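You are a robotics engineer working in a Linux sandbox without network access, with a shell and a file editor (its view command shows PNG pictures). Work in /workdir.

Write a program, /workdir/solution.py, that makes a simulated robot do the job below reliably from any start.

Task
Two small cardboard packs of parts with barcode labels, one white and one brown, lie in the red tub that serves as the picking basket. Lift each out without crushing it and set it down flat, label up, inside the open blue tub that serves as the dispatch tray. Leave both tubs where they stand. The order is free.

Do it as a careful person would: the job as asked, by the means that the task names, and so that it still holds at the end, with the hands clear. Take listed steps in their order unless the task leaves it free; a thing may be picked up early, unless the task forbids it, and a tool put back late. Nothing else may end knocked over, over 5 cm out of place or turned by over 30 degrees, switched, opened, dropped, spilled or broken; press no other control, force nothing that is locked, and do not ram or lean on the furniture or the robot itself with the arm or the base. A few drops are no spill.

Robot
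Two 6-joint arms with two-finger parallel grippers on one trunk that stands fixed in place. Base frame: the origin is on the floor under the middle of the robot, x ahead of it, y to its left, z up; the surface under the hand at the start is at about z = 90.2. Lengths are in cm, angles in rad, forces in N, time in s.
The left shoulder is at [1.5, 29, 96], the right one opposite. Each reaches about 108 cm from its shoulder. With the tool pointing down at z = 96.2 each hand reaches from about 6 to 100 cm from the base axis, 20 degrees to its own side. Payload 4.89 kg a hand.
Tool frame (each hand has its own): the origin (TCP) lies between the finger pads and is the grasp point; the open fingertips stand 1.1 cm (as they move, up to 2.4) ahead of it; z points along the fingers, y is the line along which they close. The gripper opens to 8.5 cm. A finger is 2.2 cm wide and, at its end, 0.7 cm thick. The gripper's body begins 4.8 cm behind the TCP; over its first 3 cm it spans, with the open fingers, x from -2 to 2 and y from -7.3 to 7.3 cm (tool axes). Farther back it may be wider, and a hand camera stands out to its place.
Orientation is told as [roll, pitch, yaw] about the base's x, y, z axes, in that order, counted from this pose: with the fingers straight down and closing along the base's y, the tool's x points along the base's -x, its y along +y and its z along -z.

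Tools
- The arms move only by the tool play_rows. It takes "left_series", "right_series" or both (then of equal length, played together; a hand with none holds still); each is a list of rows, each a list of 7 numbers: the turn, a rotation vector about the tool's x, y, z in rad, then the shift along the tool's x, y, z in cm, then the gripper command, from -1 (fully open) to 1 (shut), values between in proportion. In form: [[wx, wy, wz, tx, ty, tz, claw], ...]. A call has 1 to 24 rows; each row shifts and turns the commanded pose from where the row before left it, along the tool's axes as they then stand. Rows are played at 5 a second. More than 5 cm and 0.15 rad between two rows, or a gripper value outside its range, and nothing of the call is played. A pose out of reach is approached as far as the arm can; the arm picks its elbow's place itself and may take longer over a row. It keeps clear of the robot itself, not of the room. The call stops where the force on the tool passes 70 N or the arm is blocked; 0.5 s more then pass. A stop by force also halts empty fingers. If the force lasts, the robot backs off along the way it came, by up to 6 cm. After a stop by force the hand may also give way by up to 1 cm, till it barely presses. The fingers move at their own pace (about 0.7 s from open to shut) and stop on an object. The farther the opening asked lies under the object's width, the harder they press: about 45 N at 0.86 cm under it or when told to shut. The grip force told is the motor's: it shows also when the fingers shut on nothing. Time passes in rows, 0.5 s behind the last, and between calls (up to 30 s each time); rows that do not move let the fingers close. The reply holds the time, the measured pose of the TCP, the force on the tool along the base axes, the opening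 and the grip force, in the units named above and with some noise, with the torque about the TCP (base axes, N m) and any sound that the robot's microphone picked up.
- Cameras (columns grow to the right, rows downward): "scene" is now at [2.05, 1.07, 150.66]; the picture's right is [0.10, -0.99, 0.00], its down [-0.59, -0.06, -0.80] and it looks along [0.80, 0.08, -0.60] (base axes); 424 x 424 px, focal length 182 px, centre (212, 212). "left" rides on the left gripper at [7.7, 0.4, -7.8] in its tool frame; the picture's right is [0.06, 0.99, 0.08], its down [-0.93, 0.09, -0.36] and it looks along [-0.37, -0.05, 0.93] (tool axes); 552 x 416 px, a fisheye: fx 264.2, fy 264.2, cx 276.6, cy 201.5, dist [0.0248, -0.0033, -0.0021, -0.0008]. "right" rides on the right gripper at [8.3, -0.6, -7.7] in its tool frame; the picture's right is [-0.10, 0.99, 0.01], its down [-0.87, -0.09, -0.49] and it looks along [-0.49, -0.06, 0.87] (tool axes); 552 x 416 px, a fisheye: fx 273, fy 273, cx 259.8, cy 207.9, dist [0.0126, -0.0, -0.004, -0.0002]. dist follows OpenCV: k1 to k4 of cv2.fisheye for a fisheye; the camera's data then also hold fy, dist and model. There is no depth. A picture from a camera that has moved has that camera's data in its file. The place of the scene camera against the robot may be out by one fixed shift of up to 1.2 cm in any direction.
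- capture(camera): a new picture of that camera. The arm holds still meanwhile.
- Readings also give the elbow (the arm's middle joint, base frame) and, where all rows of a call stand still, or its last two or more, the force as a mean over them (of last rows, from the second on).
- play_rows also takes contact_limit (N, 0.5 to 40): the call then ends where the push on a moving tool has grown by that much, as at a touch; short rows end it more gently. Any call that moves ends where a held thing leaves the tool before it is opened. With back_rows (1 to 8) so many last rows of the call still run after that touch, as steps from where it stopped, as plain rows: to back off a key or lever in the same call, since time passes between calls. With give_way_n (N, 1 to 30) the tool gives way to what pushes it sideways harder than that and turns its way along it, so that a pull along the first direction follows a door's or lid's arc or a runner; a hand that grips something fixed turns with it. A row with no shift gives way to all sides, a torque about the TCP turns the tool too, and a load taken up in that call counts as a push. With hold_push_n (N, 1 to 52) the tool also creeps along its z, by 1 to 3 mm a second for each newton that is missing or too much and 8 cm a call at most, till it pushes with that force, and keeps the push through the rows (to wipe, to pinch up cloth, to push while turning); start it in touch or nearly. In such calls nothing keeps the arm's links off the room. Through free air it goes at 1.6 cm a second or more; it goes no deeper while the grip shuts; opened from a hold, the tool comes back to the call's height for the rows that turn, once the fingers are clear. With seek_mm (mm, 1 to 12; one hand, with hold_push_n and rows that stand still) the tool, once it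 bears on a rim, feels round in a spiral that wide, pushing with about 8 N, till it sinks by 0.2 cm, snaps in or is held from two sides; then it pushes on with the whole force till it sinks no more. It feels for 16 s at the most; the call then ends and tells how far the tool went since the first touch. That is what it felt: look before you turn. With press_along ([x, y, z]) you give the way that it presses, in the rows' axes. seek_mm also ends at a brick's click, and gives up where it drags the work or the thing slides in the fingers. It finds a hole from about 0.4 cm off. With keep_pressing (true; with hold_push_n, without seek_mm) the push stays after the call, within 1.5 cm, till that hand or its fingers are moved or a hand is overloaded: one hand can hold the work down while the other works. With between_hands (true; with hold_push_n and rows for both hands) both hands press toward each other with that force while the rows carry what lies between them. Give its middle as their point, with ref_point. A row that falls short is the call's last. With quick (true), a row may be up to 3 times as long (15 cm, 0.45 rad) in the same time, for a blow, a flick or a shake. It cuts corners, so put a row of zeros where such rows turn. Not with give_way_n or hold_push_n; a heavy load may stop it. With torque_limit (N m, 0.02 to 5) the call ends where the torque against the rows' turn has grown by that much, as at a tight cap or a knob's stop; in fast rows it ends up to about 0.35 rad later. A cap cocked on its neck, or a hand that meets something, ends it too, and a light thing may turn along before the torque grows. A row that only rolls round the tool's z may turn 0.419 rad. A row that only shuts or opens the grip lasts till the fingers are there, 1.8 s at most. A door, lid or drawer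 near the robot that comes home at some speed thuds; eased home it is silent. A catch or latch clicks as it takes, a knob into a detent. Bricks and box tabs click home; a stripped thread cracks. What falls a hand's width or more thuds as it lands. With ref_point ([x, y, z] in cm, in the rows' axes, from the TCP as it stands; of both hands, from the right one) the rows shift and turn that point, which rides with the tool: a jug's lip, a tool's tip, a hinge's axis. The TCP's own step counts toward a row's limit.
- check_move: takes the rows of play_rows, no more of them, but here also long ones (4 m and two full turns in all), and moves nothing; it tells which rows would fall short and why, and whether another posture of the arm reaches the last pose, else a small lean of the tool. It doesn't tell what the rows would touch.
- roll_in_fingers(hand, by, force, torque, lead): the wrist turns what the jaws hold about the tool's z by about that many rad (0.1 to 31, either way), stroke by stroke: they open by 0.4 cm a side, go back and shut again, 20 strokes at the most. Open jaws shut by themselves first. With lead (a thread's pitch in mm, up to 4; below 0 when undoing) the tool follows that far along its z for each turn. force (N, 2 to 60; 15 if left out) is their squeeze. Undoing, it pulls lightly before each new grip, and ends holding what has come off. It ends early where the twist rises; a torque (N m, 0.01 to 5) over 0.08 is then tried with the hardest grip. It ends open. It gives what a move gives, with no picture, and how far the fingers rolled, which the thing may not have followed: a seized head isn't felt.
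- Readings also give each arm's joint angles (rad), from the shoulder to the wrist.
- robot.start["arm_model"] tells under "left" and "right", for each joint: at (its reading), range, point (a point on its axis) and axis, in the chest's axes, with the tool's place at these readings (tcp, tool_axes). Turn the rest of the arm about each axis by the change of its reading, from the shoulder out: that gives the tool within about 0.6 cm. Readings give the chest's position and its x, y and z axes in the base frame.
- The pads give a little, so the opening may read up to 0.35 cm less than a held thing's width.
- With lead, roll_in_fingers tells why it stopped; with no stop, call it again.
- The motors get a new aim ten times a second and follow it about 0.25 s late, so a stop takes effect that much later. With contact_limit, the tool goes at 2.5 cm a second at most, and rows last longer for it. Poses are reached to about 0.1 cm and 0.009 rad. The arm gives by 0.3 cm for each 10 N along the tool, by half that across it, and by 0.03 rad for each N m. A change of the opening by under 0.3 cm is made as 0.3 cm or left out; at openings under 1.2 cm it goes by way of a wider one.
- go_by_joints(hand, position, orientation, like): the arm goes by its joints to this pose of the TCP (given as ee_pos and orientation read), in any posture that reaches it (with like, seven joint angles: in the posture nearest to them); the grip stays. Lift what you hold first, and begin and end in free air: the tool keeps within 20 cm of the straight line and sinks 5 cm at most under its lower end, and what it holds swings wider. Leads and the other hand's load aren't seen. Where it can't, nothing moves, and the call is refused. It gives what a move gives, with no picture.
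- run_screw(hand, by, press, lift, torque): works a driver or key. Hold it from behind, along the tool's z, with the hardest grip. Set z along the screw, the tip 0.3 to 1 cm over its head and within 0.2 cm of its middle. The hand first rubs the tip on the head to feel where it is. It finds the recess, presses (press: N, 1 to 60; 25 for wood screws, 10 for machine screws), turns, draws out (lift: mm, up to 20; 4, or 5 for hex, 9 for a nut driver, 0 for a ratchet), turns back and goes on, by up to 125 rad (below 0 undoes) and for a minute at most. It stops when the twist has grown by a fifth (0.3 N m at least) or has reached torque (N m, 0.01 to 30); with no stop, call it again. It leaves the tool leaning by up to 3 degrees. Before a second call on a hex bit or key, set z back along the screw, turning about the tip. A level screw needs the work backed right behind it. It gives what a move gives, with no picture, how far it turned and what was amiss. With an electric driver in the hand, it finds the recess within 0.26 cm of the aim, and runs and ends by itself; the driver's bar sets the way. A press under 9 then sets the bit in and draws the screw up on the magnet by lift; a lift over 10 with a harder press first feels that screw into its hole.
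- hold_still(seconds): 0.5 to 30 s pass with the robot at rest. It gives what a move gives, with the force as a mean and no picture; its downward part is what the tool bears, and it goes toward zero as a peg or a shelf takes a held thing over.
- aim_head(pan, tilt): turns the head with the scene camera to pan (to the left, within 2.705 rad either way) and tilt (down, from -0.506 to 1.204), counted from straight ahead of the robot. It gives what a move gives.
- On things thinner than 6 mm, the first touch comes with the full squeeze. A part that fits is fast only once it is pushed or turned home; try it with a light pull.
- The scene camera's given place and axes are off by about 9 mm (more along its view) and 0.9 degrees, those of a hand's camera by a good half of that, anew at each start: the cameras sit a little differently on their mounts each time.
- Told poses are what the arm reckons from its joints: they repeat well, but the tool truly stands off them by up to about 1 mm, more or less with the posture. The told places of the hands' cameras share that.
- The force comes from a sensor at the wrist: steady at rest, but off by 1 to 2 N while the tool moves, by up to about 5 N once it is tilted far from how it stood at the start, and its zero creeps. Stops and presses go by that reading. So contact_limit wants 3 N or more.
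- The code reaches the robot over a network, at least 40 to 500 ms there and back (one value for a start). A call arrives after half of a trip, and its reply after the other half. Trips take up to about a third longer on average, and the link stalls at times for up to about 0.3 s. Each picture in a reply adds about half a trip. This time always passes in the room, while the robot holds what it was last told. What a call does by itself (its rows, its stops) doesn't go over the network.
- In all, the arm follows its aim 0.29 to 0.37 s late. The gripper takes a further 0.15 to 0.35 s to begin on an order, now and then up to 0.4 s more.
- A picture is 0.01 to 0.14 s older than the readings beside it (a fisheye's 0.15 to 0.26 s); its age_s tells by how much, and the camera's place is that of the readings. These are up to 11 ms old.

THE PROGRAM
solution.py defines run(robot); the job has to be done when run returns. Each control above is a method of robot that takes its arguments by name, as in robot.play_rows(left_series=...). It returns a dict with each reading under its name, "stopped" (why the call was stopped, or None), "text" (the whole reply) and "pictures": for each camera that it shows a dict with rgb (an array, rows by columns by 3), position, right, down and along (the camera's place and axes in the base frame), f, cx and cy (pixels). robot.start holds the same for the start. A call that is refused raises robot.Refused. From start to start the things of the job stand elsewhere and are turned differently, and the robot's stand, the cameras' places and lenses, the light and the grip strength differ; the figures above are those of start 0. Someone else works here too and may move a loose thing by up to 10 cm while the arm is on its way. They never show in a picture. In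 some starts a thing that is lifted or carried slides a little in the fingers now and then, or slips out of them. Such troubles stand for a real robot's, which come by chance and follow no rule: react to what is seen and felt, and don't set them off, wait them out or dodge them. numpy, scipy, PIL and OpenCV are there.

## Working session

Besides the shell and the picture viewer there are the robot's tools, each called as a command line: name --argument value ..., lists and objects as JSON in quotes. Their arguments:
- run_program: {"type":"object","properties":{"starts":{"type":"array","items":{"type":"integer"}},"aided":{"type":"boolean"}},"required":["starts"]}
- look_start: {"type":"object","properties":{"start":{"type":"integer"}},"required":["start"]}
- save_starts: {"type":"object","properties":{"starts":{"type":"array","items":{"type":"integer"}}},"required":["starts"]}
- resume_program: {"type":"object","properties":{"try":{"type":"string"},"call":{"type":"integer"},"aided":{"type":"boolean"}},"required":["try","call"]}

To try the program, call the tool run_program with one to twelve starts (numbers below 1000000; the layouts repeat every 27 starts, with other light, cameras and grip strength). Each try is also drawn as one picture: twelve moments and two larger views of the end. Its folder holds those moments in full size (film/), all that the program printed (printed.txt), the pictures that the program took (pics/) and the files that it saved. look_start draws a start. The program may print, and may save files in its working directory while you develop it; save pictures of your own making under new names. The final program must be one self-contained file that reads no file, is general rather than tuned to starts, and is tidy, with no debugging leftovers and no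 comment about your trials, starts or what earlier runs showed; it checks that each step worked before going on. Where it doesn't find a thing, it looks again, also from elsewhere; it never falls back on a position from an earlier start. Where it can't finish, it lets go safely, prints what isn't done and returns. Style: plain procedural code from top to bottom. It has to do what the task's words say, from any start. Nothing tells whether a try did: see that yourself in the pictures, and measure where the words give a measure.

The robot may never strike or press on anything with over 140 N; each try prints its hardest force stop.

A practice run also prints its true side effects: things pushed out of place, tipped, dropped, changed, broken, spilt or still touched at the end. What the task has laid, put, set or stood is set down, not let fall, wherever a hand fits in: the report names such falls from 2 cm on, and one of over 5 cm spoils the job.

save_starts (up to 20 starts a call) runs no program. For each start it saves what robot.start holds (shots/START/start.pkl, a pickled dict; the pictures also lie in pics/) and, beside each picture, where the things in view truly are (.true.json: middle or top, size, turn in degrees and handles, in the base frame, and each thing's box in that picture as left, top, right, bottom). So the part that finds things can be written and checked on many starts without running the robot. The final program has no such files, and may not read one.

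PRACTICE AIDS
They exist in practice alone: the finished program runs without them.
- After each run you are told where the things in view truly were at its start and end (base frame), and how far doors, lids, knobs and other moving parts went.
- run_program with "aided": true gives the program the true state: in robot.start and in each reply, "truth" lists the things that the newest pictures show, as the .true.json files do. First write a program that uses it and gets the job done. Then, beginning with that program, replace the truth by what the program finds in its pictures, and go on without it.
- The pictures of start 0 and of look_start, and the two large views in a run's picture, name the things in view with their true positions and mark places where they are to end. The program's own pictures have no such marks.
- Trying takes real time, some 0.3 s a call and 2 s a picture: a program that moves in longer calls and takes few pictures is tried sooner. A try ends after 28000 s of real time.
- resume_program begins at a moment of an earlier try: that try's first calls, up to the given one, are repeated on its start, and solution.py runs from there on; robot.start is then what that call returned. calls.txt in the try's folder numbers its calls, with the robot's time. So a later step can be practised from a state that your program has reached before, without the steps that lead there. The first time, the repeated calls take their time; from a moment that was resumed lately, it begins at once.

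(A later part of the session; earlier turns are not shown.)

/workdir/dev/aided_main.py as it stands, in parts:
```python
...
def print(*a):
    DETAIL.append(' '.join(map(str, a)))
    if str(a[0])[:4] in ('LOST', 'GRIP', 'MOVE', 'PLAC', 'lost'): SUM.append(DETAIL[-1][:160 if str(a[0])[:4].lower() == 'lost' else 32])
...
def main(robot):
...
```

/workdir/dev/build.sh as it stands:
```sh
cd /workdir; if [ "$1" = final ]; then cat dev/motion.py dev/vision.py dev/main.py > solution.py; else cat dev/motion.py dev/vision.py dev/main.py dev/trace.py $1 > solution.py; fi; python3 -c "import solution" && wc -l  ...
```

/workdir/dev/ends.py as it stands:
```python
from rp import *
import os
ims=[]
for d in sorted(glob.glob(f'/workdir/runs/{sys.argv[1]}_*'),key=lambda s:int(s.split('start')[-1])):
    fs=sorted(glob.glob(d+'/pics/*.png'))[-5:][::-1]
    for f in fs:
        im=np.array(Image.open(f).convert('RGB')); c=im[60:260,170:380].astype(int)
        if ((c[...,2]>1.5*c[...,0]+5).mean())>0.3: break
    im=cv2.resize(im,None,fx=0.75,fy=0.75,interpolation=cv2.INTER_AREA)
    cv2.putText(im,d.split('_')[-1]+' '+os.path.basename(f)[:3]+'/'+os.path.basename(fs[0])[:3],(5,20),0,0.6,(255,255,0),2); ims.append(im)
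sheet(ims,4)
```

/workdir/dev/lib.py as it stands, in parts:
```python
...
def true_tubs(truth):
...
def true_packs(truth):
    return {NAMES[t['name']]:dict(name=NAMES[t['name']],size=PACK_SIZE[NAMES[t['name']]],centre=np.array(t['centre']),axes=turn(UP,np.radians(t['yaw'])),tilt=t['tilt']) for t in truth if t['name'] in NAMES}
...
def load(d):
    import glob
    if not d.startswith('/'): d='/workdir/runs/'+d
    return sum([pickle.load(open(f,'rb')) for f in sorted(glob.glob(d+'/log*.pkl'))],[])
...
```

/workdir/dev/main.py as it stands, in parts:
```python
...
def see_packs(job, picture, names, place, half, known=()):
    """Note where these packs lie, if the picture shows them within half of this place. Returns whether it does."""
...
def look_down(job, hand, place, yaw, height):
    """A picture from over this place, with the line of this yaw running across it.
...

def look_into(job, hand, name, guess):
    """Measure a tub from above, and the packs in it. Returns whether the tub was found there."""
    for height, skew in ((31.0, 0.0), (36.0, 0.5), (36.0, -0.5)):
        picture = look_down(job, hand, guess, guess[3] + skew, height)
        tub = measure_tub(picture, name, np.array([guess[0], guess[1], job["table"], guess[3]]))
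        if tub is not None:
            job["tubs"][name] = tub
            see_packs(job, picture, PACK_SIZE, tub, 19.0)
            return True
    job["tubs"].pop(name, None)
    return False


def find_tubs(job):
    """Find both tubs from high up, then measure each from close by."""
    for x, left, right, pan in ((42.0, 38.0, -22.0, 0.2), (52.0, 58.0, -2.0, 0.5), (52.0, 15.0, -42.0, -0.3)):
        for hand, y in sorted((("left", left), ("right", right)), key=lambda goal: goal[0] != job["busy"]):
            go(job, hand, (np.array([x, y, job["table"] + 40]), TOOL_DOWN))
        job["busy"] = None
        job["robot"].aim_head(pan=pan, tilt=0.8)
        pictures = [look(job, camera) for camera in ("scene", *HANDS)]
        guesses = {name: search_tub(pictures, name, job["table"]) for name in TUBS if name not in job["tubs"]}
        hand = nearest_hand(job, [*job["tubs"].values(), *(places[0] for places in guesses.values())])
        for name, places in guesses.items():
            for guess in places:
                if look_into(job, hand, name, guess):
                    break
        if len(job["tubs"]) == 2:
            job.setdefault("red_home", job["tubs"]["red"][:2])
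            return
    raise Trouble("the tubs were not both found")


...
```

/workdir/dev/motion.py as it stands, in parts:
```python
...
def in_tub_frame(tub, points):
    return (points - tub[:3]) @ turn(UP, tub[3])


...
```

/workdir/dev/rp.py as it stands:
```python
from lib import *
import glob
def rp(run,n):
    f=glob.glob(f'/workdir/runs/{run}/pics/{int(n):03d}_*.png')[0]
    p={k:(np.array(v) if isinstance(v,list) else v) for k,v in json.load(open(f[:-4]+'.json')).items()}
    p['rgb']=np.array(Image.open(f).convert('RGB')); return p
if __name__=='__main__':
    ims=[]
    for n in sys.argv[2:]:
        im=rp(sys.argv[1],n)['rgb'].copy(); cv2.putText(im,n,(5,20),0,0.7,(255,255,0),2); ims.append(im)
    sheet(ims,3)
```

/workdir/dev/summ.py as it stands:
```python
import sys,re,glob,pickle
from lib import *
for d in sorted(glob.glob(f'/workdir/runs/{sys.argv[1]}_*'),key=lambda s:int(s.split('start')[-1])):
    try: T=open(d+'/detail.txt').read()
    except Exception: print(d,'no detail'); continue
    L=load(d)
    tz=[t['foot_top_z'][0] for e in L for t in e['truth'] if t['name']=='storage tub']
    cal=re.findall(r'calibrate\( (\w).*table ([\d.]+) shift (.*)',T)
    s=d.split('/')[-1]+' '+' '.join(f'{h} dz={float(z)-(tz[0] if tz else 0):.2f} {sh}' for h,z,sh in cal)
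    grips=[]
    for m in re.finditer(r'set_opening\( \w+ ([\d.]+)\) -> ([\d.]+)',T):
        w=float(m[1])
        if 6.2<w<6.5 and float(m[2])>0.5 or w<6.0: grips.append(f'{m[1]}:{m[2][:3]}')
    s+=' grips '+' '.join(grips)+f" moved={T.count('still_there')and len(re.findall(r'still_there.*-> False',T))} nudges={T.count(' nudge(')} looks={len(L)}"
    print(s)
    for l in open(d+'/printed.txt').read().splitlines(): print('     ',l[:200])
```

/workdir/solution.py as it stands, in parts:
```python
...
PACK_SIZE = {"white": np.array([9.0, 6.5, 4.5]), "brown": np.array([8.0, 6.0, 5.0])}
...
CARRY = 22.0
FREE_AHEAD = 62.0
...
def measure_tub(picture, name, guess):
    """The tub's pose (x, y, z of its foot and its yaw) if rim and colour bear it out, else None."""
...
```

```bash
cd /workdir && cp dev/main.py dev/main_v5.py && cp solution.py dev/solution_029.py && python3 - <<'E'
m=open('dev/main.py').read()
a=m.index('def look_into'); b=m.index('def find_tubs')
m=m[:a]+'''def see_tub(job, picture, name, guess):
    """Note where this tub stands, and the packs in it, if the picture shows it. Returns whether it does."""
    tub = measure_tub(picture, name, np.array([guess[0], guess[1], job["table"], guess[3]]))
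    if tub is not None:
        job["tubs"][name] = tub
        see_packs(job, picture, PACK_SIZE, tub, 19.0)
    return tub is not None


def look_into(job, hand, name, guess):
    """Measure a tub from above, and the packs in it. Returns whether the tub was found there.

    A far tub shows at a slant at first, so it is measured once more from right over it."""
    for height, skew in ((31.0, 0.0), (36.0, 0.5), (36.0, -0.5)):
        if see_tub(job, look_down(job, hand, guess, guess[3] + skew, height), name, guess):
            tub = job["tubs"][name]
            if tub[0] > FREE_AHEAD + 6:
                see_tub(job, look_down(job, hand, tub, tub[3] + np.pi / 2, CARRY), name, tub)
            return True
    job["tubs"].pop(name, None)
    return False


'''+m[b:]
open('dev/main.py','w').write(m)
E
sh dev/build.sh; awk 'length>120' dev/main.py
```

```text
1131 solution.py
```

run_program --starts '[52,106,133,102,129,156,74,101,105,77,41,43]' --aided true

```text
start 52: the program ran to its end; ended at 209 s after 118 calls; force stops 0; side effects: none; picture: runs/030_start52/film.png
truly, at the start (base frame, cm): o-rings box middle [56.6, -18.0, 93.2], turned 74.0 degrees; cup hooks box middle [59.8, -6.5, 93.0], turned 74.0 degrees; storage tub middle [58.3, -11.7, 97.5], turned 74.0 degrees; storage tub middle [77.8, 42.1, 97.5], turned -90.0 degrees
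truly, at the end (base frame, cm): o-rings box middle [77.8, 48.7, 93.2], turned -91.0 degrees; storage tub middle [58.3, -11.7, 97.5], turned 74.0 degrees; kraft paper roll middle [54.9, -70.5, 102.4], turned 119.0 degrees

start 106: the program ran to its end; ended at 245 s after 117 calls; force stops 0; side effects: none; picture: runs/030_start106/film.png
truly, at the start (base frame, cm): o-rings box middle [56.6, -18.0, 93.2], turned 74.0 degrees; cup hooks box middle [59.8, -6.5, 93.0], turned 74.0 degrees; storage tub middle [58.3, -11.7, 97.5], turned 74.0 degrees; storage tub middle [77.8, 42.1, 97.5], turned -90.0 degrees
truly, at the end (base frame, cm): cup hooks box middle [77.8, 47.7, 93.0], turned 90.0 degrees; storage tub middle [58.3, -11.7, 97.5], turned 74.0 degrees; kraft paper roll middle [54.9, -70.5, 102.4], turned 119.0 degrees

start 133: the program ran to its end; ended at 286 s after 152 calls; force stops 0; side effects: none; picture: runs/030_start133/film.png
truly, at the start (base frame, cm): o-rings box middle [56.6, -18.0, 93.2], turned 74.0 degrees; cup hooks box middle [59.8, -6.5, 93.0], turned 74.0 degrees; storage tub middle [58.3, -11.7, 97.5], turned 74.0 degrees; storage tub middle [77.8, 42.1, 97.5], turned -90.0 degrees
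truly, at the end (base frame, cm): o-rings box middle [77.9, 48.8, 93.2], turned -90.0 degrees; storage tub middle [58.3, -11.7, 97.5], turned 74.0 degrees; kraft paper roll middle [54.9, -70.5, 102.4], turned 119.0 degrees

start 102: the program ran to its end; ended at 231 s after 131 calls; force stops 0; side effects: none; picture: runs/030_start102/film.png
truly, at the start (base frame, cm): o-rings box middle [76.1, 23.7, 92.8], turned 137.0 degrees; tub blue top [54.6, -27.2, 90.3], turned -88.0 degrees; cup hooks box middle [67.3, 31.9, 92.6], turned 137.0 degrees; storage tub middle [54.6, -27.7, 97.1], turned -88.0 degrees; storage tub middle [71.3, 28.1, 97.1], turned 137.0 degrees
truly, at the end (base frame, cm): o-rings box middle [55.0, -33.4, 92.8], turned 92.0 degrees; tub blue top [54.6, -27.2, 90.3], turned -88.0 degrees; cup hooks box middle [54.7, -21.0, 92.6], turned 92.0 degrees; storage tub middle [71.3, 28.1, 97.1], turned 137.0 degrees; twine offcut middle [100.1, 32.5, 90.2]; kraft paper roll middle [48.4, -82.1, 102.0], turned 102.0 degrees

start 129: the program ran to its end; ended at 222 s after 119 calls; force stops 0; side effects: none; picture: runs/030_start129/film.png
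truly, at the start (base frame, cm): o-rings box middle [76.1, 23.7, 92.8], turned 137.0 degrees; tub blue top [54.6, -27.2, 90.3], turned -88.0 degrees; cup hooks box middle [67.3, 31.9, 92.6], turned 137.0 degrees; storage tub middle [54.6, -27.7, 97.1], turned -88.0 degrees; storage tub middle [71.3, 28.1, 97.1], turned 137.0 degrees
truly, at the end (base frame, cm): o-rings box middle [54.4, -21.1, 92.8], turned -88.0 degrees; tub blue top [54.6, -27.2, 90.3], turned -88.0 degrees; cup hooks box middle [55.0, -33.0, 92.6], turned -88.0 degrees; storage tub middle [71.3, 28.1, 97.1], turned 137.0 degrees; twine offcut middle [100.1, 32.5, 90.2]; kraft paper roll middle [48.4, -82.1, 102.0], turned 102.0 degrees

start 156: the program ran to its end; ended at 211 s after 115 calls; force stops 0; side effects: none; picture: runs/030_start156/film.png
truly, at the start (base frame, cm): o-rings box middle [76.1, 23.7, 92.8], turned 137.0 degrees; tub blue top [54.6, -27.2, 90.3], turned -88.0 degrees; cup hooks box middle [67.3, 31.9, 92.6], turned 137.0 degrees; storage tub middle [54.6, -27.7, 97.1], turned -88.0 degrees; storage tub middle [71.3, 28.1, 97.1], turned 137.0 degrees
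truly, at the end (base frame, cm): o-rings box middle [54.3, -21.2, 92.8], turned -87.0 degrees; tub blue top [54.6, -27.2, 90.3], turned -88.0 degrees; cup hooks box middle [54.9, -33.0, 92.6], turned -87.0 degrees; storage tub middle [71.3, 28.1, 97.1], turned 137.0 degrees; twine offcut middle [100.1, 32.5, 90.2]; kraft paper roll middle [48.4, -82.1, 102.0], turned 102.0 degrees

start 74: the program ran to its end; ended at 238 s after 121 calls; force stops 0; side effects: none; picture: runs/030_start74/film.png
truly, at the start (base frame, cm): o-rings box middle [56.5, 46.6, 92.8], turned -28.0 degrees; cup hooks box middle [67.1, 40.9, 92.6], turned -28.0 degrees; storage tub middle [62.2, 43.5, 97.1], turned -28.0 degrees; storage tub middle [69.3, -6.8, 97.1], turned -69.0 degrees
truly, at the end (base frame, cm): o-rings box middle [71.6, -12.4, 92.8], turned 111.0 degrees; tub blue top [69.1, -6.3, 90.3], turned -69.0 degrees; cup hooks box middle [67.0, -1.0, 92.6], turned 111.0 degrees; storage tub middle [62.2, 43.5, 97.1], turned -28.0 degrees; twine offcut middle [90.3, 55.6, 90.2]

start 101: the program ran to its end; ended at 236 s after 133 calls; force stops 0; side effects: none; picture: runs/030_start101/film.png
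truly, at the start (base frame, cm): o-rings box middle [56.5, 46.6, 92.8], turned -28.0 degrees; cup hooks box middle [67.1, 40.9, 92.6], turned -28.0 degrees; storage tub middle [69.3, -6.8, 97.1], turned -69.0 degrees; storage tub middle [62.2, 43.5, 97.1], turned -28.0 degrees
truly, at the end (base frame, cm): o-rings box middle [71.5, -12.8, 92.8], turned -69.0 degrees; tub blue top [69.1, -6.3, 90.3], turned -69.0 degrees; cup hooks box middle [67.3, -1.7, 92.6], turned 111.0 degrees; storage tub middle [62.2, 43.5, 97.1], turned -28.0 degrees; twine offcut middle [90.3, 55.6, 90.2]

start 105: the program ran to its end; ended at 307 s after 149 calls; force stops 0; side effects: none; picture: runs/030_start105/film.png
truly, at the start (base frame, cm): o-rings box middle [72.8, 21.2, 92.4], turned -166.0 degrees; tub blue top [49.6, -33.3, 89.9], turned 90.0 degrees; cup hooks box middle [61.2, 18.2, 92.1], turned -166.0 degrees; storage tub middle [66.5, 19.6, 96.6], turned -166.0 degrees; storage tub middle [49.6, -32.8, 96.6], turned 90.0 degrees
truly, at the end (base frame, cm): o-rings box middle [49.8, -27.3, 92.4], turned -89.0 degrees; tub blue top [49.6, -33.3, 89.9], turned 90.0 degrees; storage tub middle [66.5, 19.6, 96.6], turned -166.0 degrees

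start 77: the program ran to its end; ended at 170 s after 103 calls; force stops 0; side effects: none; picture: runs/030_start77/film.png
truly, at the start (base frame, cm): o-rings box middle [70.2, 10.4, 92.4], turned 139.0 degrees; tub blue top [61.8, -23.9, 89.9], turned 83.0 degrees; cup hooks box middle [61.0, 18.2, 92.2], turned 139.0 degrees; storage tub middle [65.2, 14.7, 96.7], turned 139.0 degrees; storage tub middle [61.9, -23.4, 96.7], turned 83.0 degrees
truly, at the end (base frame, cm): o-rings box middle [61.1, -30.0, 92.4], turned 82.0 degrees; tub blue top [61.8, -23.9, 89.9], turned 83.0 degrees; cup hooks box middle [62.7, -18.2, 92.2], turned 83.0 degrees; storage tub middle [65.2, 14.7, 96.7], turned 139.0 degrees; storage tub middle [61.9, -23.4, 96.7], turned 83.0 degrees

start 41: the program ran to its end; ended at 178 s after 103 calls; force stops 0; side effects: none; picture: runs/030_start41/film.png
truly, at the start (base frame, cm): o-rings box middle [58.5, -27.4, 92.8], turned 90.0 degrees; tub blue top [53.9, 15.6, 90.3], turned 157.0 degrees; cup hooks box middle [58.5, -15.4, 92.6], turned 90.0 degrees; storage tub middle [58.5, -20.9, 97.1], turned 90.0 degrees; storage tub middle [53.5, 15.8, 97.1], turned 157.0 degrees
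truly, at the end (base frame, cm): o-rings box middle [59.5, 13.2, 92.8], turned 156.0 degrees; tub blue top [53.9, 15.6, 90.3], turned 157.0 degrees; cup hooks box middle [48.5, 18.0, 92.6], turned 156.0 degrees; storage tub middle [58.5, -20.9, 97.1], turned 90.0 degrees; storage tub middle [53.5, 15.8, 97.1], turned 157.0 degrees

start 43: the program ran to its end; ended at 215 s after 104 calls; force stops 0; side effects: none; picture: runs/030_start43/film.png
truly, at the start (base frame, cm): o-rings box middle [59.8, 30.6, 92.9], turned 62.0 degrees; tub blue top [48.5, -9.5, 90.4], turned -71.0 degrees; cup hooks box middle [65.4, 41.2, 92.7], turned 62.0 degrees; storage tub middle [62.8, 36.4, 97.2], turned 62.0 degrees; storage tub middle [48.7, -10.0, 97.2], turned -71.0 degrees
truly, at the end (base frame, cm): o-rings box middle [46.7, -3.8, 92.9], turned -71.0 degrees; tub blue top [48.5, -9.5, 90.4], turned -71.0 degrees; cup hooks box middle [50.6, -14.8, 92.7], turned -71.0 degrees; storage tub middle [62.8, 36.4, 97.2], turned 62.0 degrees; kraft paper roll middle [64.8, -69.0, 102.1], turned 150.0 degrees; twine offcut middle [89.0, 49.4, 90.3]
```

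```bash
cd /workdir/dev && python3 summ.py 030; for d in ../runs/030_*; do echo -n "$(basename $d): "; grep -h " sag" $d/detail.txt | sed 's/.*-> //' | tr '\n' ' '; grep -h " transfer(" $d/detail.txt | grep -o "c=[0-9.]*" | tr '\n' ' '; echo; done; python3 - <<'E'
from lib import *
import glob,re
for d in sorted(glob.glob('/workdir/runs/030_*')):
    L=load(d); P={}; T={}
    for e in L[:9]: T.update(true_tubs(e['truth'] or []))
    for e in L: P.update(true_packs(e['truth'] or []))
    F=[np.linalg.norm(eval(f)) for f in re.findall(r'F=(\[.*?\])',open(d+'/detail.txt').read())]
    print(d[-12:],{n:(in_tub_frame(T['blue'],p['centre']).round(1).tolist(),p['tilt']) for n,p in P.items()},'maxF',round(max(F),1))
E
```

```text
030_start41 r dz=-0.11 [0.13, 0.2, 0.01] grips 6.42:5.0 5.92:3.3 moved=0 nudges=0 looks=26
030_start43 l dz=0.02 [-0.77, 0.15, 0.04] grips 6.42:2.0 5.92:2.1 moved=0 nudges=0 looks=26
030_start52 l dz=0.05 [0.18, 0.12, 0.02] grips 6.42:2.4 5.92:1.3 5.91:0.6 5.90:2.7 moved=0 nudges=0 looks=29
030_start74 l dz=-0.08 [0.05, 0.18, -0.34] grips 6.42:2.4 5.92:1.9 5.91:0.7 5.90:3.4 moved=0 nudges=0 looks=29
030_start77 r dz=0.06 [-0.16, 0.1, 0.76] grips 6.42:2.6 5.92:2.8 moved=0 nudges=0 looks=26
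030_start101 l dz=0.15 [-0.3, 0.34, 0.5] grips 6.42:2.0 5.92:1.1 5.91:0.5 5.90:1.9 5.89:1.7 5.88:2.5 moved=1 nudges=0 looks=32
030_start102 l dz=-0.07 [0.41, -0.02, -0.32] grips 6.42:1.7 6.40:2.9 5.92:1.7 5.91:0.5 5.90:3.3 moved=0 nudges=0 looks=32
030_start105 l dz=0.17 [-0.61, -0.12, 0.36] r dz=0.17 [-0.21, -0.41, -0.07] grips 5.92:2.2 6.42:2.5 moved=1 nudges=1 looks=38
030_start106 l dz=0.00 [0.07, 0.01, 0.08] grips 6.42:2.0 5.92:1.3 5.91:0.4 5.90:3.0 moved=0 nudges=0 looks=29
030_start129 l dz=0.12 [-0.12, 0.26, 0.54] grips 5.92:1.4 5.91:0.8 5.90:3.2 6.42:2.4 moved=0 nudges=0 looks=29
030_start133 l dz=0.12 [-0.2, 0.07, 0.52] grips 6.42:1.7 6.41:2.0 5.92:0.3 5.91:1.7 5.90:0.4 5.89:1.6 5.88:2.1 moved=1 nudges=1 looks=37
030_start156 l dz=0.03 [0.1, -0.15, 0.48] grips 5.92:2.6 6.42:2.4 moved=0 nudges=0 looks=29
030_start101: 0.02  0.21  0.03  -0.01  -0.02  -0.15  c=0.0 c=0.6 c=1.0 
030_start102: 0.16  0.12  0.07  0.26  0.25  0.19  c=0.0 c=1.3 
030_start105: 0.29  0.31  0.27  0.36  0.34  0.33  c=0.2 c=0.2 c=0.2 
030_start106: -0.10  -0.09  -0.22  0.02  0.00  -0.04  c=0.0 c=0.0 
030_start129: 0.08  0.10  0.11  0.00  -0.03  -0.06  c=0.0 c=1.3 
030_start133: 0.06  0.06  -0.01  0.20  0.15  -0.11  c=0.0 c=0.0 c=0.0 
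030_start156: -0.10  -0.09  -0.17  -0.16  -0.15  -0.16  c=0.0 c=1.3 
030_start41: -0.12  -0.12  -0.20  -0.01  -0.06  -0.20  c=0.0 c=0.0 
030_start43: 0.12  0.12  -0.03  0.13  0.15  0.05  c=0.0 c=0.0 
030_start52: -0.03  0.00  -0.05  0.12  0.09  0.01  c=0.0 c=0.0 
030_start74: 0.24  0.24  0.03  0.34  0.35  0.29  c=0.0 c=0.5 
030_start77: -0.14  -0.17  -0.31  -0.08  -0.14  -0.20  c=0.2 c=0.3 
030_start101 {'brown': ([6.9, -0.1, 2.8], 0), 'white': ([-5.0, -0.0, 2.6], 0)} maxF 3.0
030_start102 {'brown': ([6.2, 0.2, 2.8], 0), 'white': ([-6.2, 0.3, 2.6], 0)} maxF 1.9
030_start105 {'brown': ([6.0, -0.2, 2.8], 0), 'white': ([-6.1, -0.2, 2.5], 0)} maxF 2.2
030_start106 {'brown': ([6.8, -0.2, 2.8], 0), 'white': ([-5.1, 0.0, 2.6], 0)} maxF 2.3
030_start129 {'brown': ([-6.1, 0.0, 2.8], 0), 'white': ([5.8, 0.2, 2.6], 0)} maxF 2.3
030_start133 {'brown': ([-6.2, 0.1, 2.8], 0), 'white': ([5.7, -0.1, 2.6], 0)} maxF 2.4
030_start156 {'brown': ([-6.0, -0.1, 2.8], 0), 'white': ([5.8, 0.1, 2.6], 0)} maxF 1.8
/030_start41 {'brown': ([-6.0, 0.0, 2.8], 0), 'white': ([6.0, -0.1, 2.6], 0)} maxF 1.9
/030_start43 {'brown': ([-6.0, 0.1, 2.8], 0), 'white': ([5.7, 0.2, 2.6], 0)} maxF 2.3
/030_start52 {'brown': ([-6.1, 0.0, 2.8], 0), 'white': ([5.7, -0.2, 2.6], 0)} maxF 2.0
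/030_start74 {'brown': ([6.6, 0.1, 2.8], 0), 'white': ([-5.7, -0.1, 2.6], 0)} maxF 2.0
/030_start77 {'brown': ([-6.1, -0.0, 2.8], 0), 'white': ([5.8, -0.2, 2.6], 0)} maxF 1.9
```

```bash
cd /workdir/dev && cat mc.py
```

```text
import sys,pickle,time; sys.path.insert(0,'/workdir/dev')
for f in ('motion','vision','main'): exec(open(f'/workdir/dev/{f}.py').read())
from multiprocessing import Pool
np.set_printoptions(precision=1,suppress=True,linewidth=200)
ST=[pickle.load(open(f'/workdir/shots/{i}/start.pkl','rb')) for i in range(14)]
def mkjob(st,tubs):
    job={"reading":st,"tubs":tubs,"packs":{},"table":90.2,"placed":set(),"failed":[],"busy":None,"nudges":dict.fromkeys(PACK_SIZE,0),"red_home":tubs['red'][:2],
     "arms":{h:arm_dimensions(st["arm_model"][h],np.array(st["chest position"])) for h in HANDS},"cameras":{}}
    for h in HANDS:
        p,R=tool_pose(job,h); job["cameras"][h]=R.T@(st["pictures"][h]["position"]-p)
    job['busy']=nearest_hand(job,list(tubs.values()))
    return job
def put(job,n,x,y,a=0):
    t=job['tubs']['red']; s=PACK_SIZE[n]
    job['packs'][n]=dict(name=n,size=s,flat=True,centre=t[:3]+turn(UP,t[3])@[x,y,TUB_BASE+s[2]/2],axes=turn(UP,t[3]+a))
def PUSH(plan,pack):
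    d=(plan['end'][0]-plan['pose'][0])@pack['axes'][:,1]
    return np.sign(d)*(3.2 if abs(d)>2.6 else 1.8)*pack['axes'][:,1]
def one(seed):
    rng=np.random.default_rng(seed)
    while 1:
        tubs={n:np.array([rng.uniform(41,68),rng.uniform(-28,66),90.2,rng.uniform(-3.14,3.14)]) for n in TUBS}
        if 34<np.linalg.norm(tubs['red'][:2]-tubs['blue'][:2])<70: break
    job=mkjob(ST[seed%14],tubs); put(job,'white',6,0); put(job,'brown',-6,0)
    when=rng.integers(2); log=[]; done=False
    try:
        for step in range(12):
            if not pending(job): return True,log
            act,plan=choose(job); job['busy']=plan['hand']; n=plan['name']
            if MODE and not done and len(job['placed'])==when:
                done=True; s=PACK_SIZE[n]
                while 1:
                    r,a=rng.uniform(3,10),rng.uniform(0,7); x,y=(6 if n=='white' else -6)+r*np.cos(a),r*np.sin(a)
                    put(job,n,x,y,rng.normal(0,0.02))
                    if pack_room(job,job['packs'][n],others_of(job,n))>MODE: break
                log.append(f'{n[0]}->({x:.1f},{y:.1f})'); continue
            log.append(f"{act.__name__[0]}{n[0]}{plan['hand'][0].upper()}{plan['cost']:.0f}")
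            if act is nudge: job['nudges'][n]+=1; job['packs'][n]['centre']=job['packs'][n]['centre']+PUSH(plan,job['packs'][n])
            else: job['packs'][n].update(centre=plan['spot'][0],axes=plan['spot'][1]); job['placed'].add(n)
    except Trouble as t: log.append(str(t))
    print(seed,'red',tubs['red'][[0,1,3]],'blue',tubs['blue'][[0,1,3]],log,flush=True)
    return False,log
if __name__=='__main__':
    MODE=float(sys.argv[1])
    with Pool(2) as P: R=P.map(one,range(int(sys.argv[2])),4)
    print(np.mean([r[0] for r in R]),'nudged',np.mean([any(x[0]=='n' for x in r[1]) for r in R]),'multi',np.mean([sum(x[0]=='n' for x in r[1])>1 for r in R]))
    for c in 'nt': print(c,np.percentile([int(x[3:]) for r in R for x in r[1] if x[0]==c and x[3:].isdigit()] or [0],[50,80,90,95,100]))
```

save_starts --starts '[14,15,16,17,18,19,20,21,22,23,24,25,26]'

```text
shots/14: start.pkl, pics/000_scene.true.json, pics/000_right.true.json, pics/000_left.true.json
shots/15: start.pkl, pics/000_scene.true.json, pics/000_right.true.json, pics/000_left.true.json
shots/16: start.pkl, pics/000_scene.true.json, pics/000_right.true.json, pics/000_left.true.json
shots/17: start.pkl, pics/000_scene.true.json, pics/000_right.true.json, pics/000_left.true.json
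shots/18: start.pkl, pics/000_scene.true.json, pics/000_right.true.json, pics/000_left.true.json
shots/19: start.pkl, pics/000_scene.true.json, pics/000_right.true.json, pics/000_left.true.json
shots/20: start.pkl, pics/000_scene.true.json, pics/000_right.true.json, pics/000_left.true.json
shots/21: start.pkl, pics/000_scene.true.json, pics/000_right.true.json, pics/000_left.true.json
shots/22: start.pkl, pics/000_scene.true.json, pics/000_right.true.json, pics/000_left.true.json
shots/23: start.pkl, pics/000_scene.true.json, pics/000_right.true.json, pics/000_left.true.json
shots/24: start.pkl, pics/000_scene.true.json, pics/000_right.true.json, pics/000_left.true.json
shots/25: start.pkl, pics/000_scene.true.json, pics/000_right.true.json, pics/000_left.true.json
shots/26: start.pkl, pics/000_scene.true.json, pics/000_right.true.json, pics/000_left.true.json
```

```bash
cd /workdir/dev && sed -e 's/range(14)\]/range(27)]/; s/seed%14/seed%27/; s/rng.uniform(41,68),rng.uniform(-28,66)/rng.uniform(48,80),rng.uniform(-36,66)/' mc.py > mc2.py && time timeout 560 python3 mc2.py 1.0 200
```

```text
1 red [78.4 -4.2 -0.5] blue [64.4 60.9 -2.2] ['w->(4.7,-3.6)', 'nwL7', 'twL1', 'nbR11', 'nbR0', 'nbR8', 'nbR0', 'the fingers do not fit round a pack']
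24 red [74.3 36.6 -0.6] blue [ 76.  -27.2   1.5] ['nwL7', 'nwL0', 'nwL7', 'nwL0', 'nbL8', 'nbL0', 'nbL8', 'nbL0', 'the fingers do not fit round a pack']
31 red [63.1 33.1 -2.9] blue [ 76.9 -29.1   1.1] ['w->(6.1,3.0)', 'nwR5', 'twR1', 'nbL11', 'nbL0', 'nbL8', 'nbL0', 'the fingers do not fit round a pack']
50 red [ 79.2 -11.8   0.9] blue [73.2 49.   0.3] ['nwR11', 'nwR1', 'nwR8', 'nwR1', 'nbR8', 'nbR0', 'nbR8', 'nbR0', 'the fingers do not fit round a pack']
77 red [73.3 41.4  0.7] blue [ 73.6 -26.7  -0.8] ['twL2', 'b->(-0.6,-1.0)', 'nbL1', 'nbL2', 'nbL1', 'nbL2', 'the fingers do not fit round a pack']
134 red [59.2 44.4 -1.9] blue [ 74.3 -23.6  -2.6] ['w->(4.4,3.5)', 'nwL5', 'nwL5', 'twR8', 'nbL11', 'nbL0', 'nbL8', 'nbL0', 'the fingers do not fit round a pack']
0.97 nudged 0.855 multi 0.03
n [ 4.  7.  8.  8. 11.]
t [0. 1. 2. 3. 9.]
real	0m43.551s
user	1m25.160s
sys	0m0.085s
```

```bash
cd /workdir/dev && python3 - <<'E'
s=open('mc2.py').read()
a=s.index("    while 1:\n        tubs="); b=s.index("    job=mkjob")
s=s[:a]+"    tubs={n:np.array([t[0],t[1],90.2,t[3]]) for n,t in LAY[seed%27].items()}\n"+s[b:]
s=s.replace("def mkjob","""import lib,json,glob
LAY=[]
for i in range(27):
    tr={}
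    for f in glob.glob(f'/workdir/shots/{i}/pics/*.true.json'):
        J=json.load(open(f)); J=J if isinstance(J,list) else next(v for v in J.values() if isinstance(v,list))
        for t in J: tr[t['name'],str(t.get('centre'))]=t
    LAY.append(lib.true_tubs(list(tr.values())))
    assert len(LAY[-1])==2,i
def mkjob""")
open('mc3.py','w').write(s)
E
time timeout 560 python3 mc3.py 0.6 810
```

```text
1.0 nudged 0.8358024691358025 multi 0.0024691358024691358
n [ 5.   8.  10.  11.1 14. ]
t [0. 1. 2. 3. 7.]
real	3m7.918s
user	6m12.973s
sys	0m0.070s
```

```bash
cd /workdir && sh dev/build.sh final && awk 'length>120' solution.py; grep -n "truth\|pickle\|open(\|EXP\|_trace" solution.py; md5sum solution.py
```

```text
1072 solution.py
bf8f009bd1685fa5c5cdf06ca9a09d3e  solution.py
```

run_program --starts '[2700,2702,2705,2707,2709,2712,2714,2716,2719,2721,2724,2725]'

```text
start 2700: the program ran to its end; ended at 220 s after 107 calls; force stops 0; side effects: none; picture: runs/032_start2700/film.png
truly, at the start (base frame, cm): o-rings box middle [56.0, -28.0, 93.0], turned 81.0 degrees; tub blue top [66.1, 22.9, 90.5], turned -28.0 degrees; cup hooks box middle [57.8, -16.1, 92.7], turned 81.0 degrees; storage tub middle [57.0, -21.5, 97.2], turned 81.0 degrees; storage tub middle [66.6, 22.6, 97.2], turned -28.0 degrees
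truly, at the end (base frame, cm): cup hooks box middle [71.6, 20.1, 92.7], turned -28.0 degrees; storage tub middle [57.0, -21.5, 97.2], turned 81.0 degrees; kraft paper roll middle [52.4, -73.6, 102.2], turned 116.0 degrees

start 2702: the program ran to its end; ended at 199 s after 110 calls; force stops 0; side effects: none; picture: runs/032_start2702/film.png
truly, at the start (base frame, cm): o-rings box middle [64.7, -10.6, 92.4], turned 106.0 degrees; tub blue top [50.0, 37.5, 89.9], turned 77.0 degrees; cup hooks box middle [61.4, 1.0, 92.1], turned 106.0 degrees; storage tub middle [50.1, 37.9, 96.6], turned 77.0 degrees; storage tub middle [62.9, -4.3, 96.6], turned 106.0 degrees; twine offcut middle [79.9, 58.1, 89.8]; kraft paper roll middle [70.2, -62.0, 101.6], turned 78.0 degrees
truly, at the end (base frame, cm): o-rings box middle [48.9, 31.8, 92.4], turned 77.0 degrees; cup hooks box middle [51.4, 43.1, 92.1], turned 77.0 degrees; storage tub middle [62.9, -4.3, 96.6], turned 106.0 degrees; kraft paper roll middle [70.2, -62.0, 101.6], turned 78.0 degrees

start 2705: the program ran to its end; ended at 206 s after 111 calls; force stops 0; side effects: none; picture: runs/032_start2705/film.png
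truly, at the start (base frame, cm): o-rings box middle [56.1, -2.8, 93.4], turned 85.0 degrees; tub blue top [66.9, 59.7, 90.9], turned -16.0 degrees; cup hooks box middle [57.2, 9.1, 93.1], turned 85.0 degrees; storage tub middle [56.7, 3.6, 97.6], turned 85.0 degrees; storage tub middle [67.4, 59.6, 97.6], turned -16.0 degrees
truly, at the end (base frame, cm): storage tub middle [56.7, 3.6, 97.6], turned 85.0 degrees; kraft paper roll middle [70.9, -50.4, 102.6], turned 79.0 degrees

start 2707: the program ran to its end; ended at 188 s after 103 calls; force stops 0; side effects: none; picture: runs/032_start2707/film.png
truly, at the start (base frame, cm): o-rings box middle [58.6, -21.0, 93.7], turned 78.0 degrees; tub blue top [48.9, 41.3, 91.2], turned -43.0 degrees; cup hooks box middle [61.0, -9.2, 93.4], turned 78.0 degrees; storage tub middle [59.9, -14.6, 97.9], turned 78.0 degrees; storage tub middle [49.3, 41.0, 97.9], turned -43.0 degrees; twine offcut middle [82.6, 47.9, 91.1]
truly, at the end (base frame, cm): storage tub middle [59.9, -14.6, 97.9], turned 78.0 degrees

start 2709: the program ran to its end; ended at 211 s after 110 calls; force stops 0; side effects: none; picture: runs/032_start2709/film.png
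truly, at the start (base frame, cm): o-rings box middle [51.6, 38.5, 92.9], turned 25.0 degrees; tub blue top [47.5, -4.6, 90.4], turned 108.0 degrees; cup hooks box middle [62.5, 43.5, 92.6], turned 25.0 degrees; storage tub middle [57.5, 41.2, 97.1], turned 25.0 degrees; storage tub middle [47.4, -4.1, 97.1], turned 108.0 degrees
truly, at the end (base frame, cm): o-rings box middle [49.6, -10.4, 92.9], turned 108.0 degrees; cup hooks box middle [45.9, 1.0, 92.6], turned 108.0 degrees; storage tub middle [57.5, 41.2, 97.1], turned 25.0 degrees; kraft paper roll middle [51.0, -54.4, 102.1], turned 58.0 degrees

start 2712: the program ran to its end; ended at 201 s after 107 calls; force stops 0; side effects: none; picture: runs/032_start2712/film.png
truly, at the start (base frame, cm): o-rings box middle [47.7, 25.0, 91.9], turned -78.0 degrees; tub blue top [57.1, -18.6, 89.4], turned 105.0 degrees; cup hooks box middle [50.3, 13.3, 91.7], turned -78.0 degrees; storage tub middle [57.0, -18.1, 96.2], turned 105.0 degrees; storage tub middle [49.1, 18.7, 96.2], turned -78.0 degrees; twine offcut middle [87.1, 30.2, 89.3]; twine length middle [86.8, 61.8, 89.3]
truly, at the end (base frame, cm): o-rings box middle [58.9, -24.6, 91.9], turned 105.0 degrees; tub blue top [57.1, -18.6, 89.4], turned 105.0 degrees; cup hooks box middle [55.6, -12.7, 91.7], turned 105.0 degrees; storage tub middle [49.1, 18.7, 96.2], turned -78.0 degrees

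start 2714: the program ran to its end; ended at 209 s after 107 calls; force stops 0; side effects: none; picture: runs/032_start2714/film.png
truly, at the start (base frame, cm): o-rings box middle [58.5, -27.4, 92.8], turned 90.0 degrees; tub blue top [53.9, 15.6, 90.3], turned 157.0 degrees; cup hooks box middle [58.5, -15.4, 92.6], turned 90.0 degrees; storage tub middle [58.5, -20.9, 97.1], turned 90.0 degrees; storage tub middle [53.5, 15.8, 97.1], turned 157.0 degrees
truly, at the end (base frame, cm): o-rings box middle [59.7, 13.3, 92.8], turned 156.0 degrees; tub blue top [53.9, 15.6, 90.3], turned 157.0 degrees; cup hooks box middle [48.6, 18.1, 92.6], turned 156.0 degrees; storage tub middle [58.5, -20.9, 97.1], turned 90.0 degrees; storage tub middle [53.5, 15.8, 97.1], turned 157.0 degrees

start 2716: the program ran to its end; ended at 215 s after 112 calls; force stops 0; side effects: none; picture: runs/032_start2716/film.png
truly, at the start (base frame, cm): o-rings box middle [59.8, 30.6, 92.9], turned 62.0 degrees; tub blue top [48.5, -9.5, 90.4], turned -71.0 degrees; cup hooks box middle [65.4, 41.2, 92.7], turned 62.0 degrees; storage tub middle [48.7, -10.0, 97.2], turned -71.0 degrees; storage tub middle [62.8, 36.4, 97.2], turned 62.0 degrees
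truly, at the end (base frame, cm): o-rings box middle [50.6, -15.1, 92.9], turned 109.0 degrees; cup hooks box middle [46.6, -3.7, 92.7], turned 108.0 degrees; storage tub middle [62.8, 36.4, 97.2], turned 62.0 degrees; kraft paper roll middle [64.8, -69.0, 102.1], turned 150.0 degrees

start 2719: the program ran to its end; ended at 227 s after 113 calls; force stops 0; side effects: none; picture: runs/032_start2719/film.png
truly, at the start (base frame, cm): o-rings box middle [47.9, 35.0, 92.0], turned 73.0 degrees; tub blue top [48.0, -1.2, 89.5], turned -77.0 degrees; cup hooks box middle [51.4, 46.5, 91.8], turned 73.0 degrees; storage tub middle [50.0, 41.3, 96.3], turned 73.0 degrees; kraft paper roll middle [59.9, -54.9, 101.2], turned 144.0 degrees; storage tub middle [48.1, -1.7, 96.3], turned -77.0 degrees
truly, at the end (base frame, cm): o-rings box middle [46.6, 4.8, 92.0], turned 104.0 degrees; tub blue top [48.0, -1.2, 89.5], turned -77.0 degrees; cup hooks box middle [49.3, -6.7, 91.8], turned -76.0 degrees; storage tub middle [50.0, 41.3, 96.3], turned 73.0 degrees; kraft paper roll middle [59.9, -54.9, 101.2], turned 144.0 degrees

start 2721: the program ran to its end; ended at 245 s after 128 calls; force stops 0; side effects: none; picture: runs/032_start2721/film.png
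truly, at the start (base frame, cm): o-rings box middle [76.1, 23.7, 92.8], turned 137.0 degrees; tub blue top [54.6, -27.2, 90.3], turned -88.0 degrees; cup hooks box middle [67.3, 31.9, 92.6], turned 137.0 degrees; storage tub middle [54.6, -27.7, 97.1], turned -88.0 degrees; storage tub middle [71.3, 28.1, 97.1], turned 137.0 degrees
truly, at the end (base frame, cm): o-rings box middle [54.9, -33.5, 92.8], turned -87.0 degrees; tub blue top [54.6, -27.2, 90.3], turned -88.0 degrees; cup hooks box middle [54.3, -21.2, 92.6], turned 93.0 degrees; storage tub middle [71.3, 28.1, 97.1], turned 137.0 degrees; twine offcut middle [100.1, 32.5, 90.2]; kraft paper roll middle [48.4, -82.1, 102.0], turned 102.0 degrees

start 2724: the program ran to its end; ended at 267 s after 128 calls; force stops 0; side effects: none; picture: runs/032_start2724/film.png
truly, at the start (base frame, cm): o-rings box middle [72.8, 21.2, 92.4], turned -166.0 degrees; tub blue top [49.6, -33.3, 89.9], turned 90.0 degrees; cup hooks box middle [61.2, 18.3, 92.1], turned -166.0 degrees; storage tub middle [49.6, -32.8, 96.6], turned 90.0 degrees; storage tub middle [66.5, 19.6, 96.6], turned -166.0 degrees
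truly, at the end (base frame, cm): o-rings box middle [49.8, -27.5, 92.4], turned -90.0 degrees; tub blue top [49.6, -33.3, 89.9], turned 90.0 degrees; storage tub middle [66.5, 19.6, 96.6], turned -166.0 degrees

start 2725: the program ran to its end; ended at 290 s after 141 calls; force stops 0; side effects: none; picture: runs/032_start2725/film.png
truly, at the start (base frame, cm): o-rings box middle [56.6, -18.0, 93.2], turned 74.0 degrees; cup hooks box middle [59.8, -6.5, 93.0], turned 74.0 degrees; storage tub middle [58.3, -11.7, 97.5], turned 74.0 degrees; storage tub middle [77.8, 42.1, 97.5], turned -90.0 degrees
truly, at the end (base frame, cm): cup hooks box middle [77.7, 47.7, 93.0], turned 91.0 degrees; storage tub middle [58.3, -11.7, 97.5], turned 74.0 degrees; kraft paper roll middle [54.9, -70.5, 102.4], turned 119.0 degrees
```

```bash
cd /workdir/dev && python3 ends.py 032; cat ../runs/032_*/printed.txt; head -c 600 ../runs/032_start2725/calls.txt
```

```text
1 1.8 s play_rows
2 3.7 s play_rows
3 5.0 s aim_head
4 6.2 s hold_still
5 6.5 s capture
6 7.8 s hold_still
7 8.0 s capture
8 9.4 s hold_still
9 9.6 s capture
10 14.9 s play_rows
11 17.5 s play_rows
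12 18.7 s hold_still
13 19.0 s capture
14 24.1 s play_rows
15 25.4 s hold_still
16 25.6 s capture
17 31.1 s play_rows
18 32.3 s hold_still
19 32.5 s capture
20 38.2 s play_rows
21 39.5 s hold_still
22 39.7 s capture
23 46.5 s play_rows
24 47.8 s play_rows
25 49.1 s hold_still
26 49.3 s capture
27 54.0 s play_rows
28 55.2 s hold_still
29 55.4 s capture
30 62.5 s play_rows
31 64.2 s play_rows
32 65.4 
```

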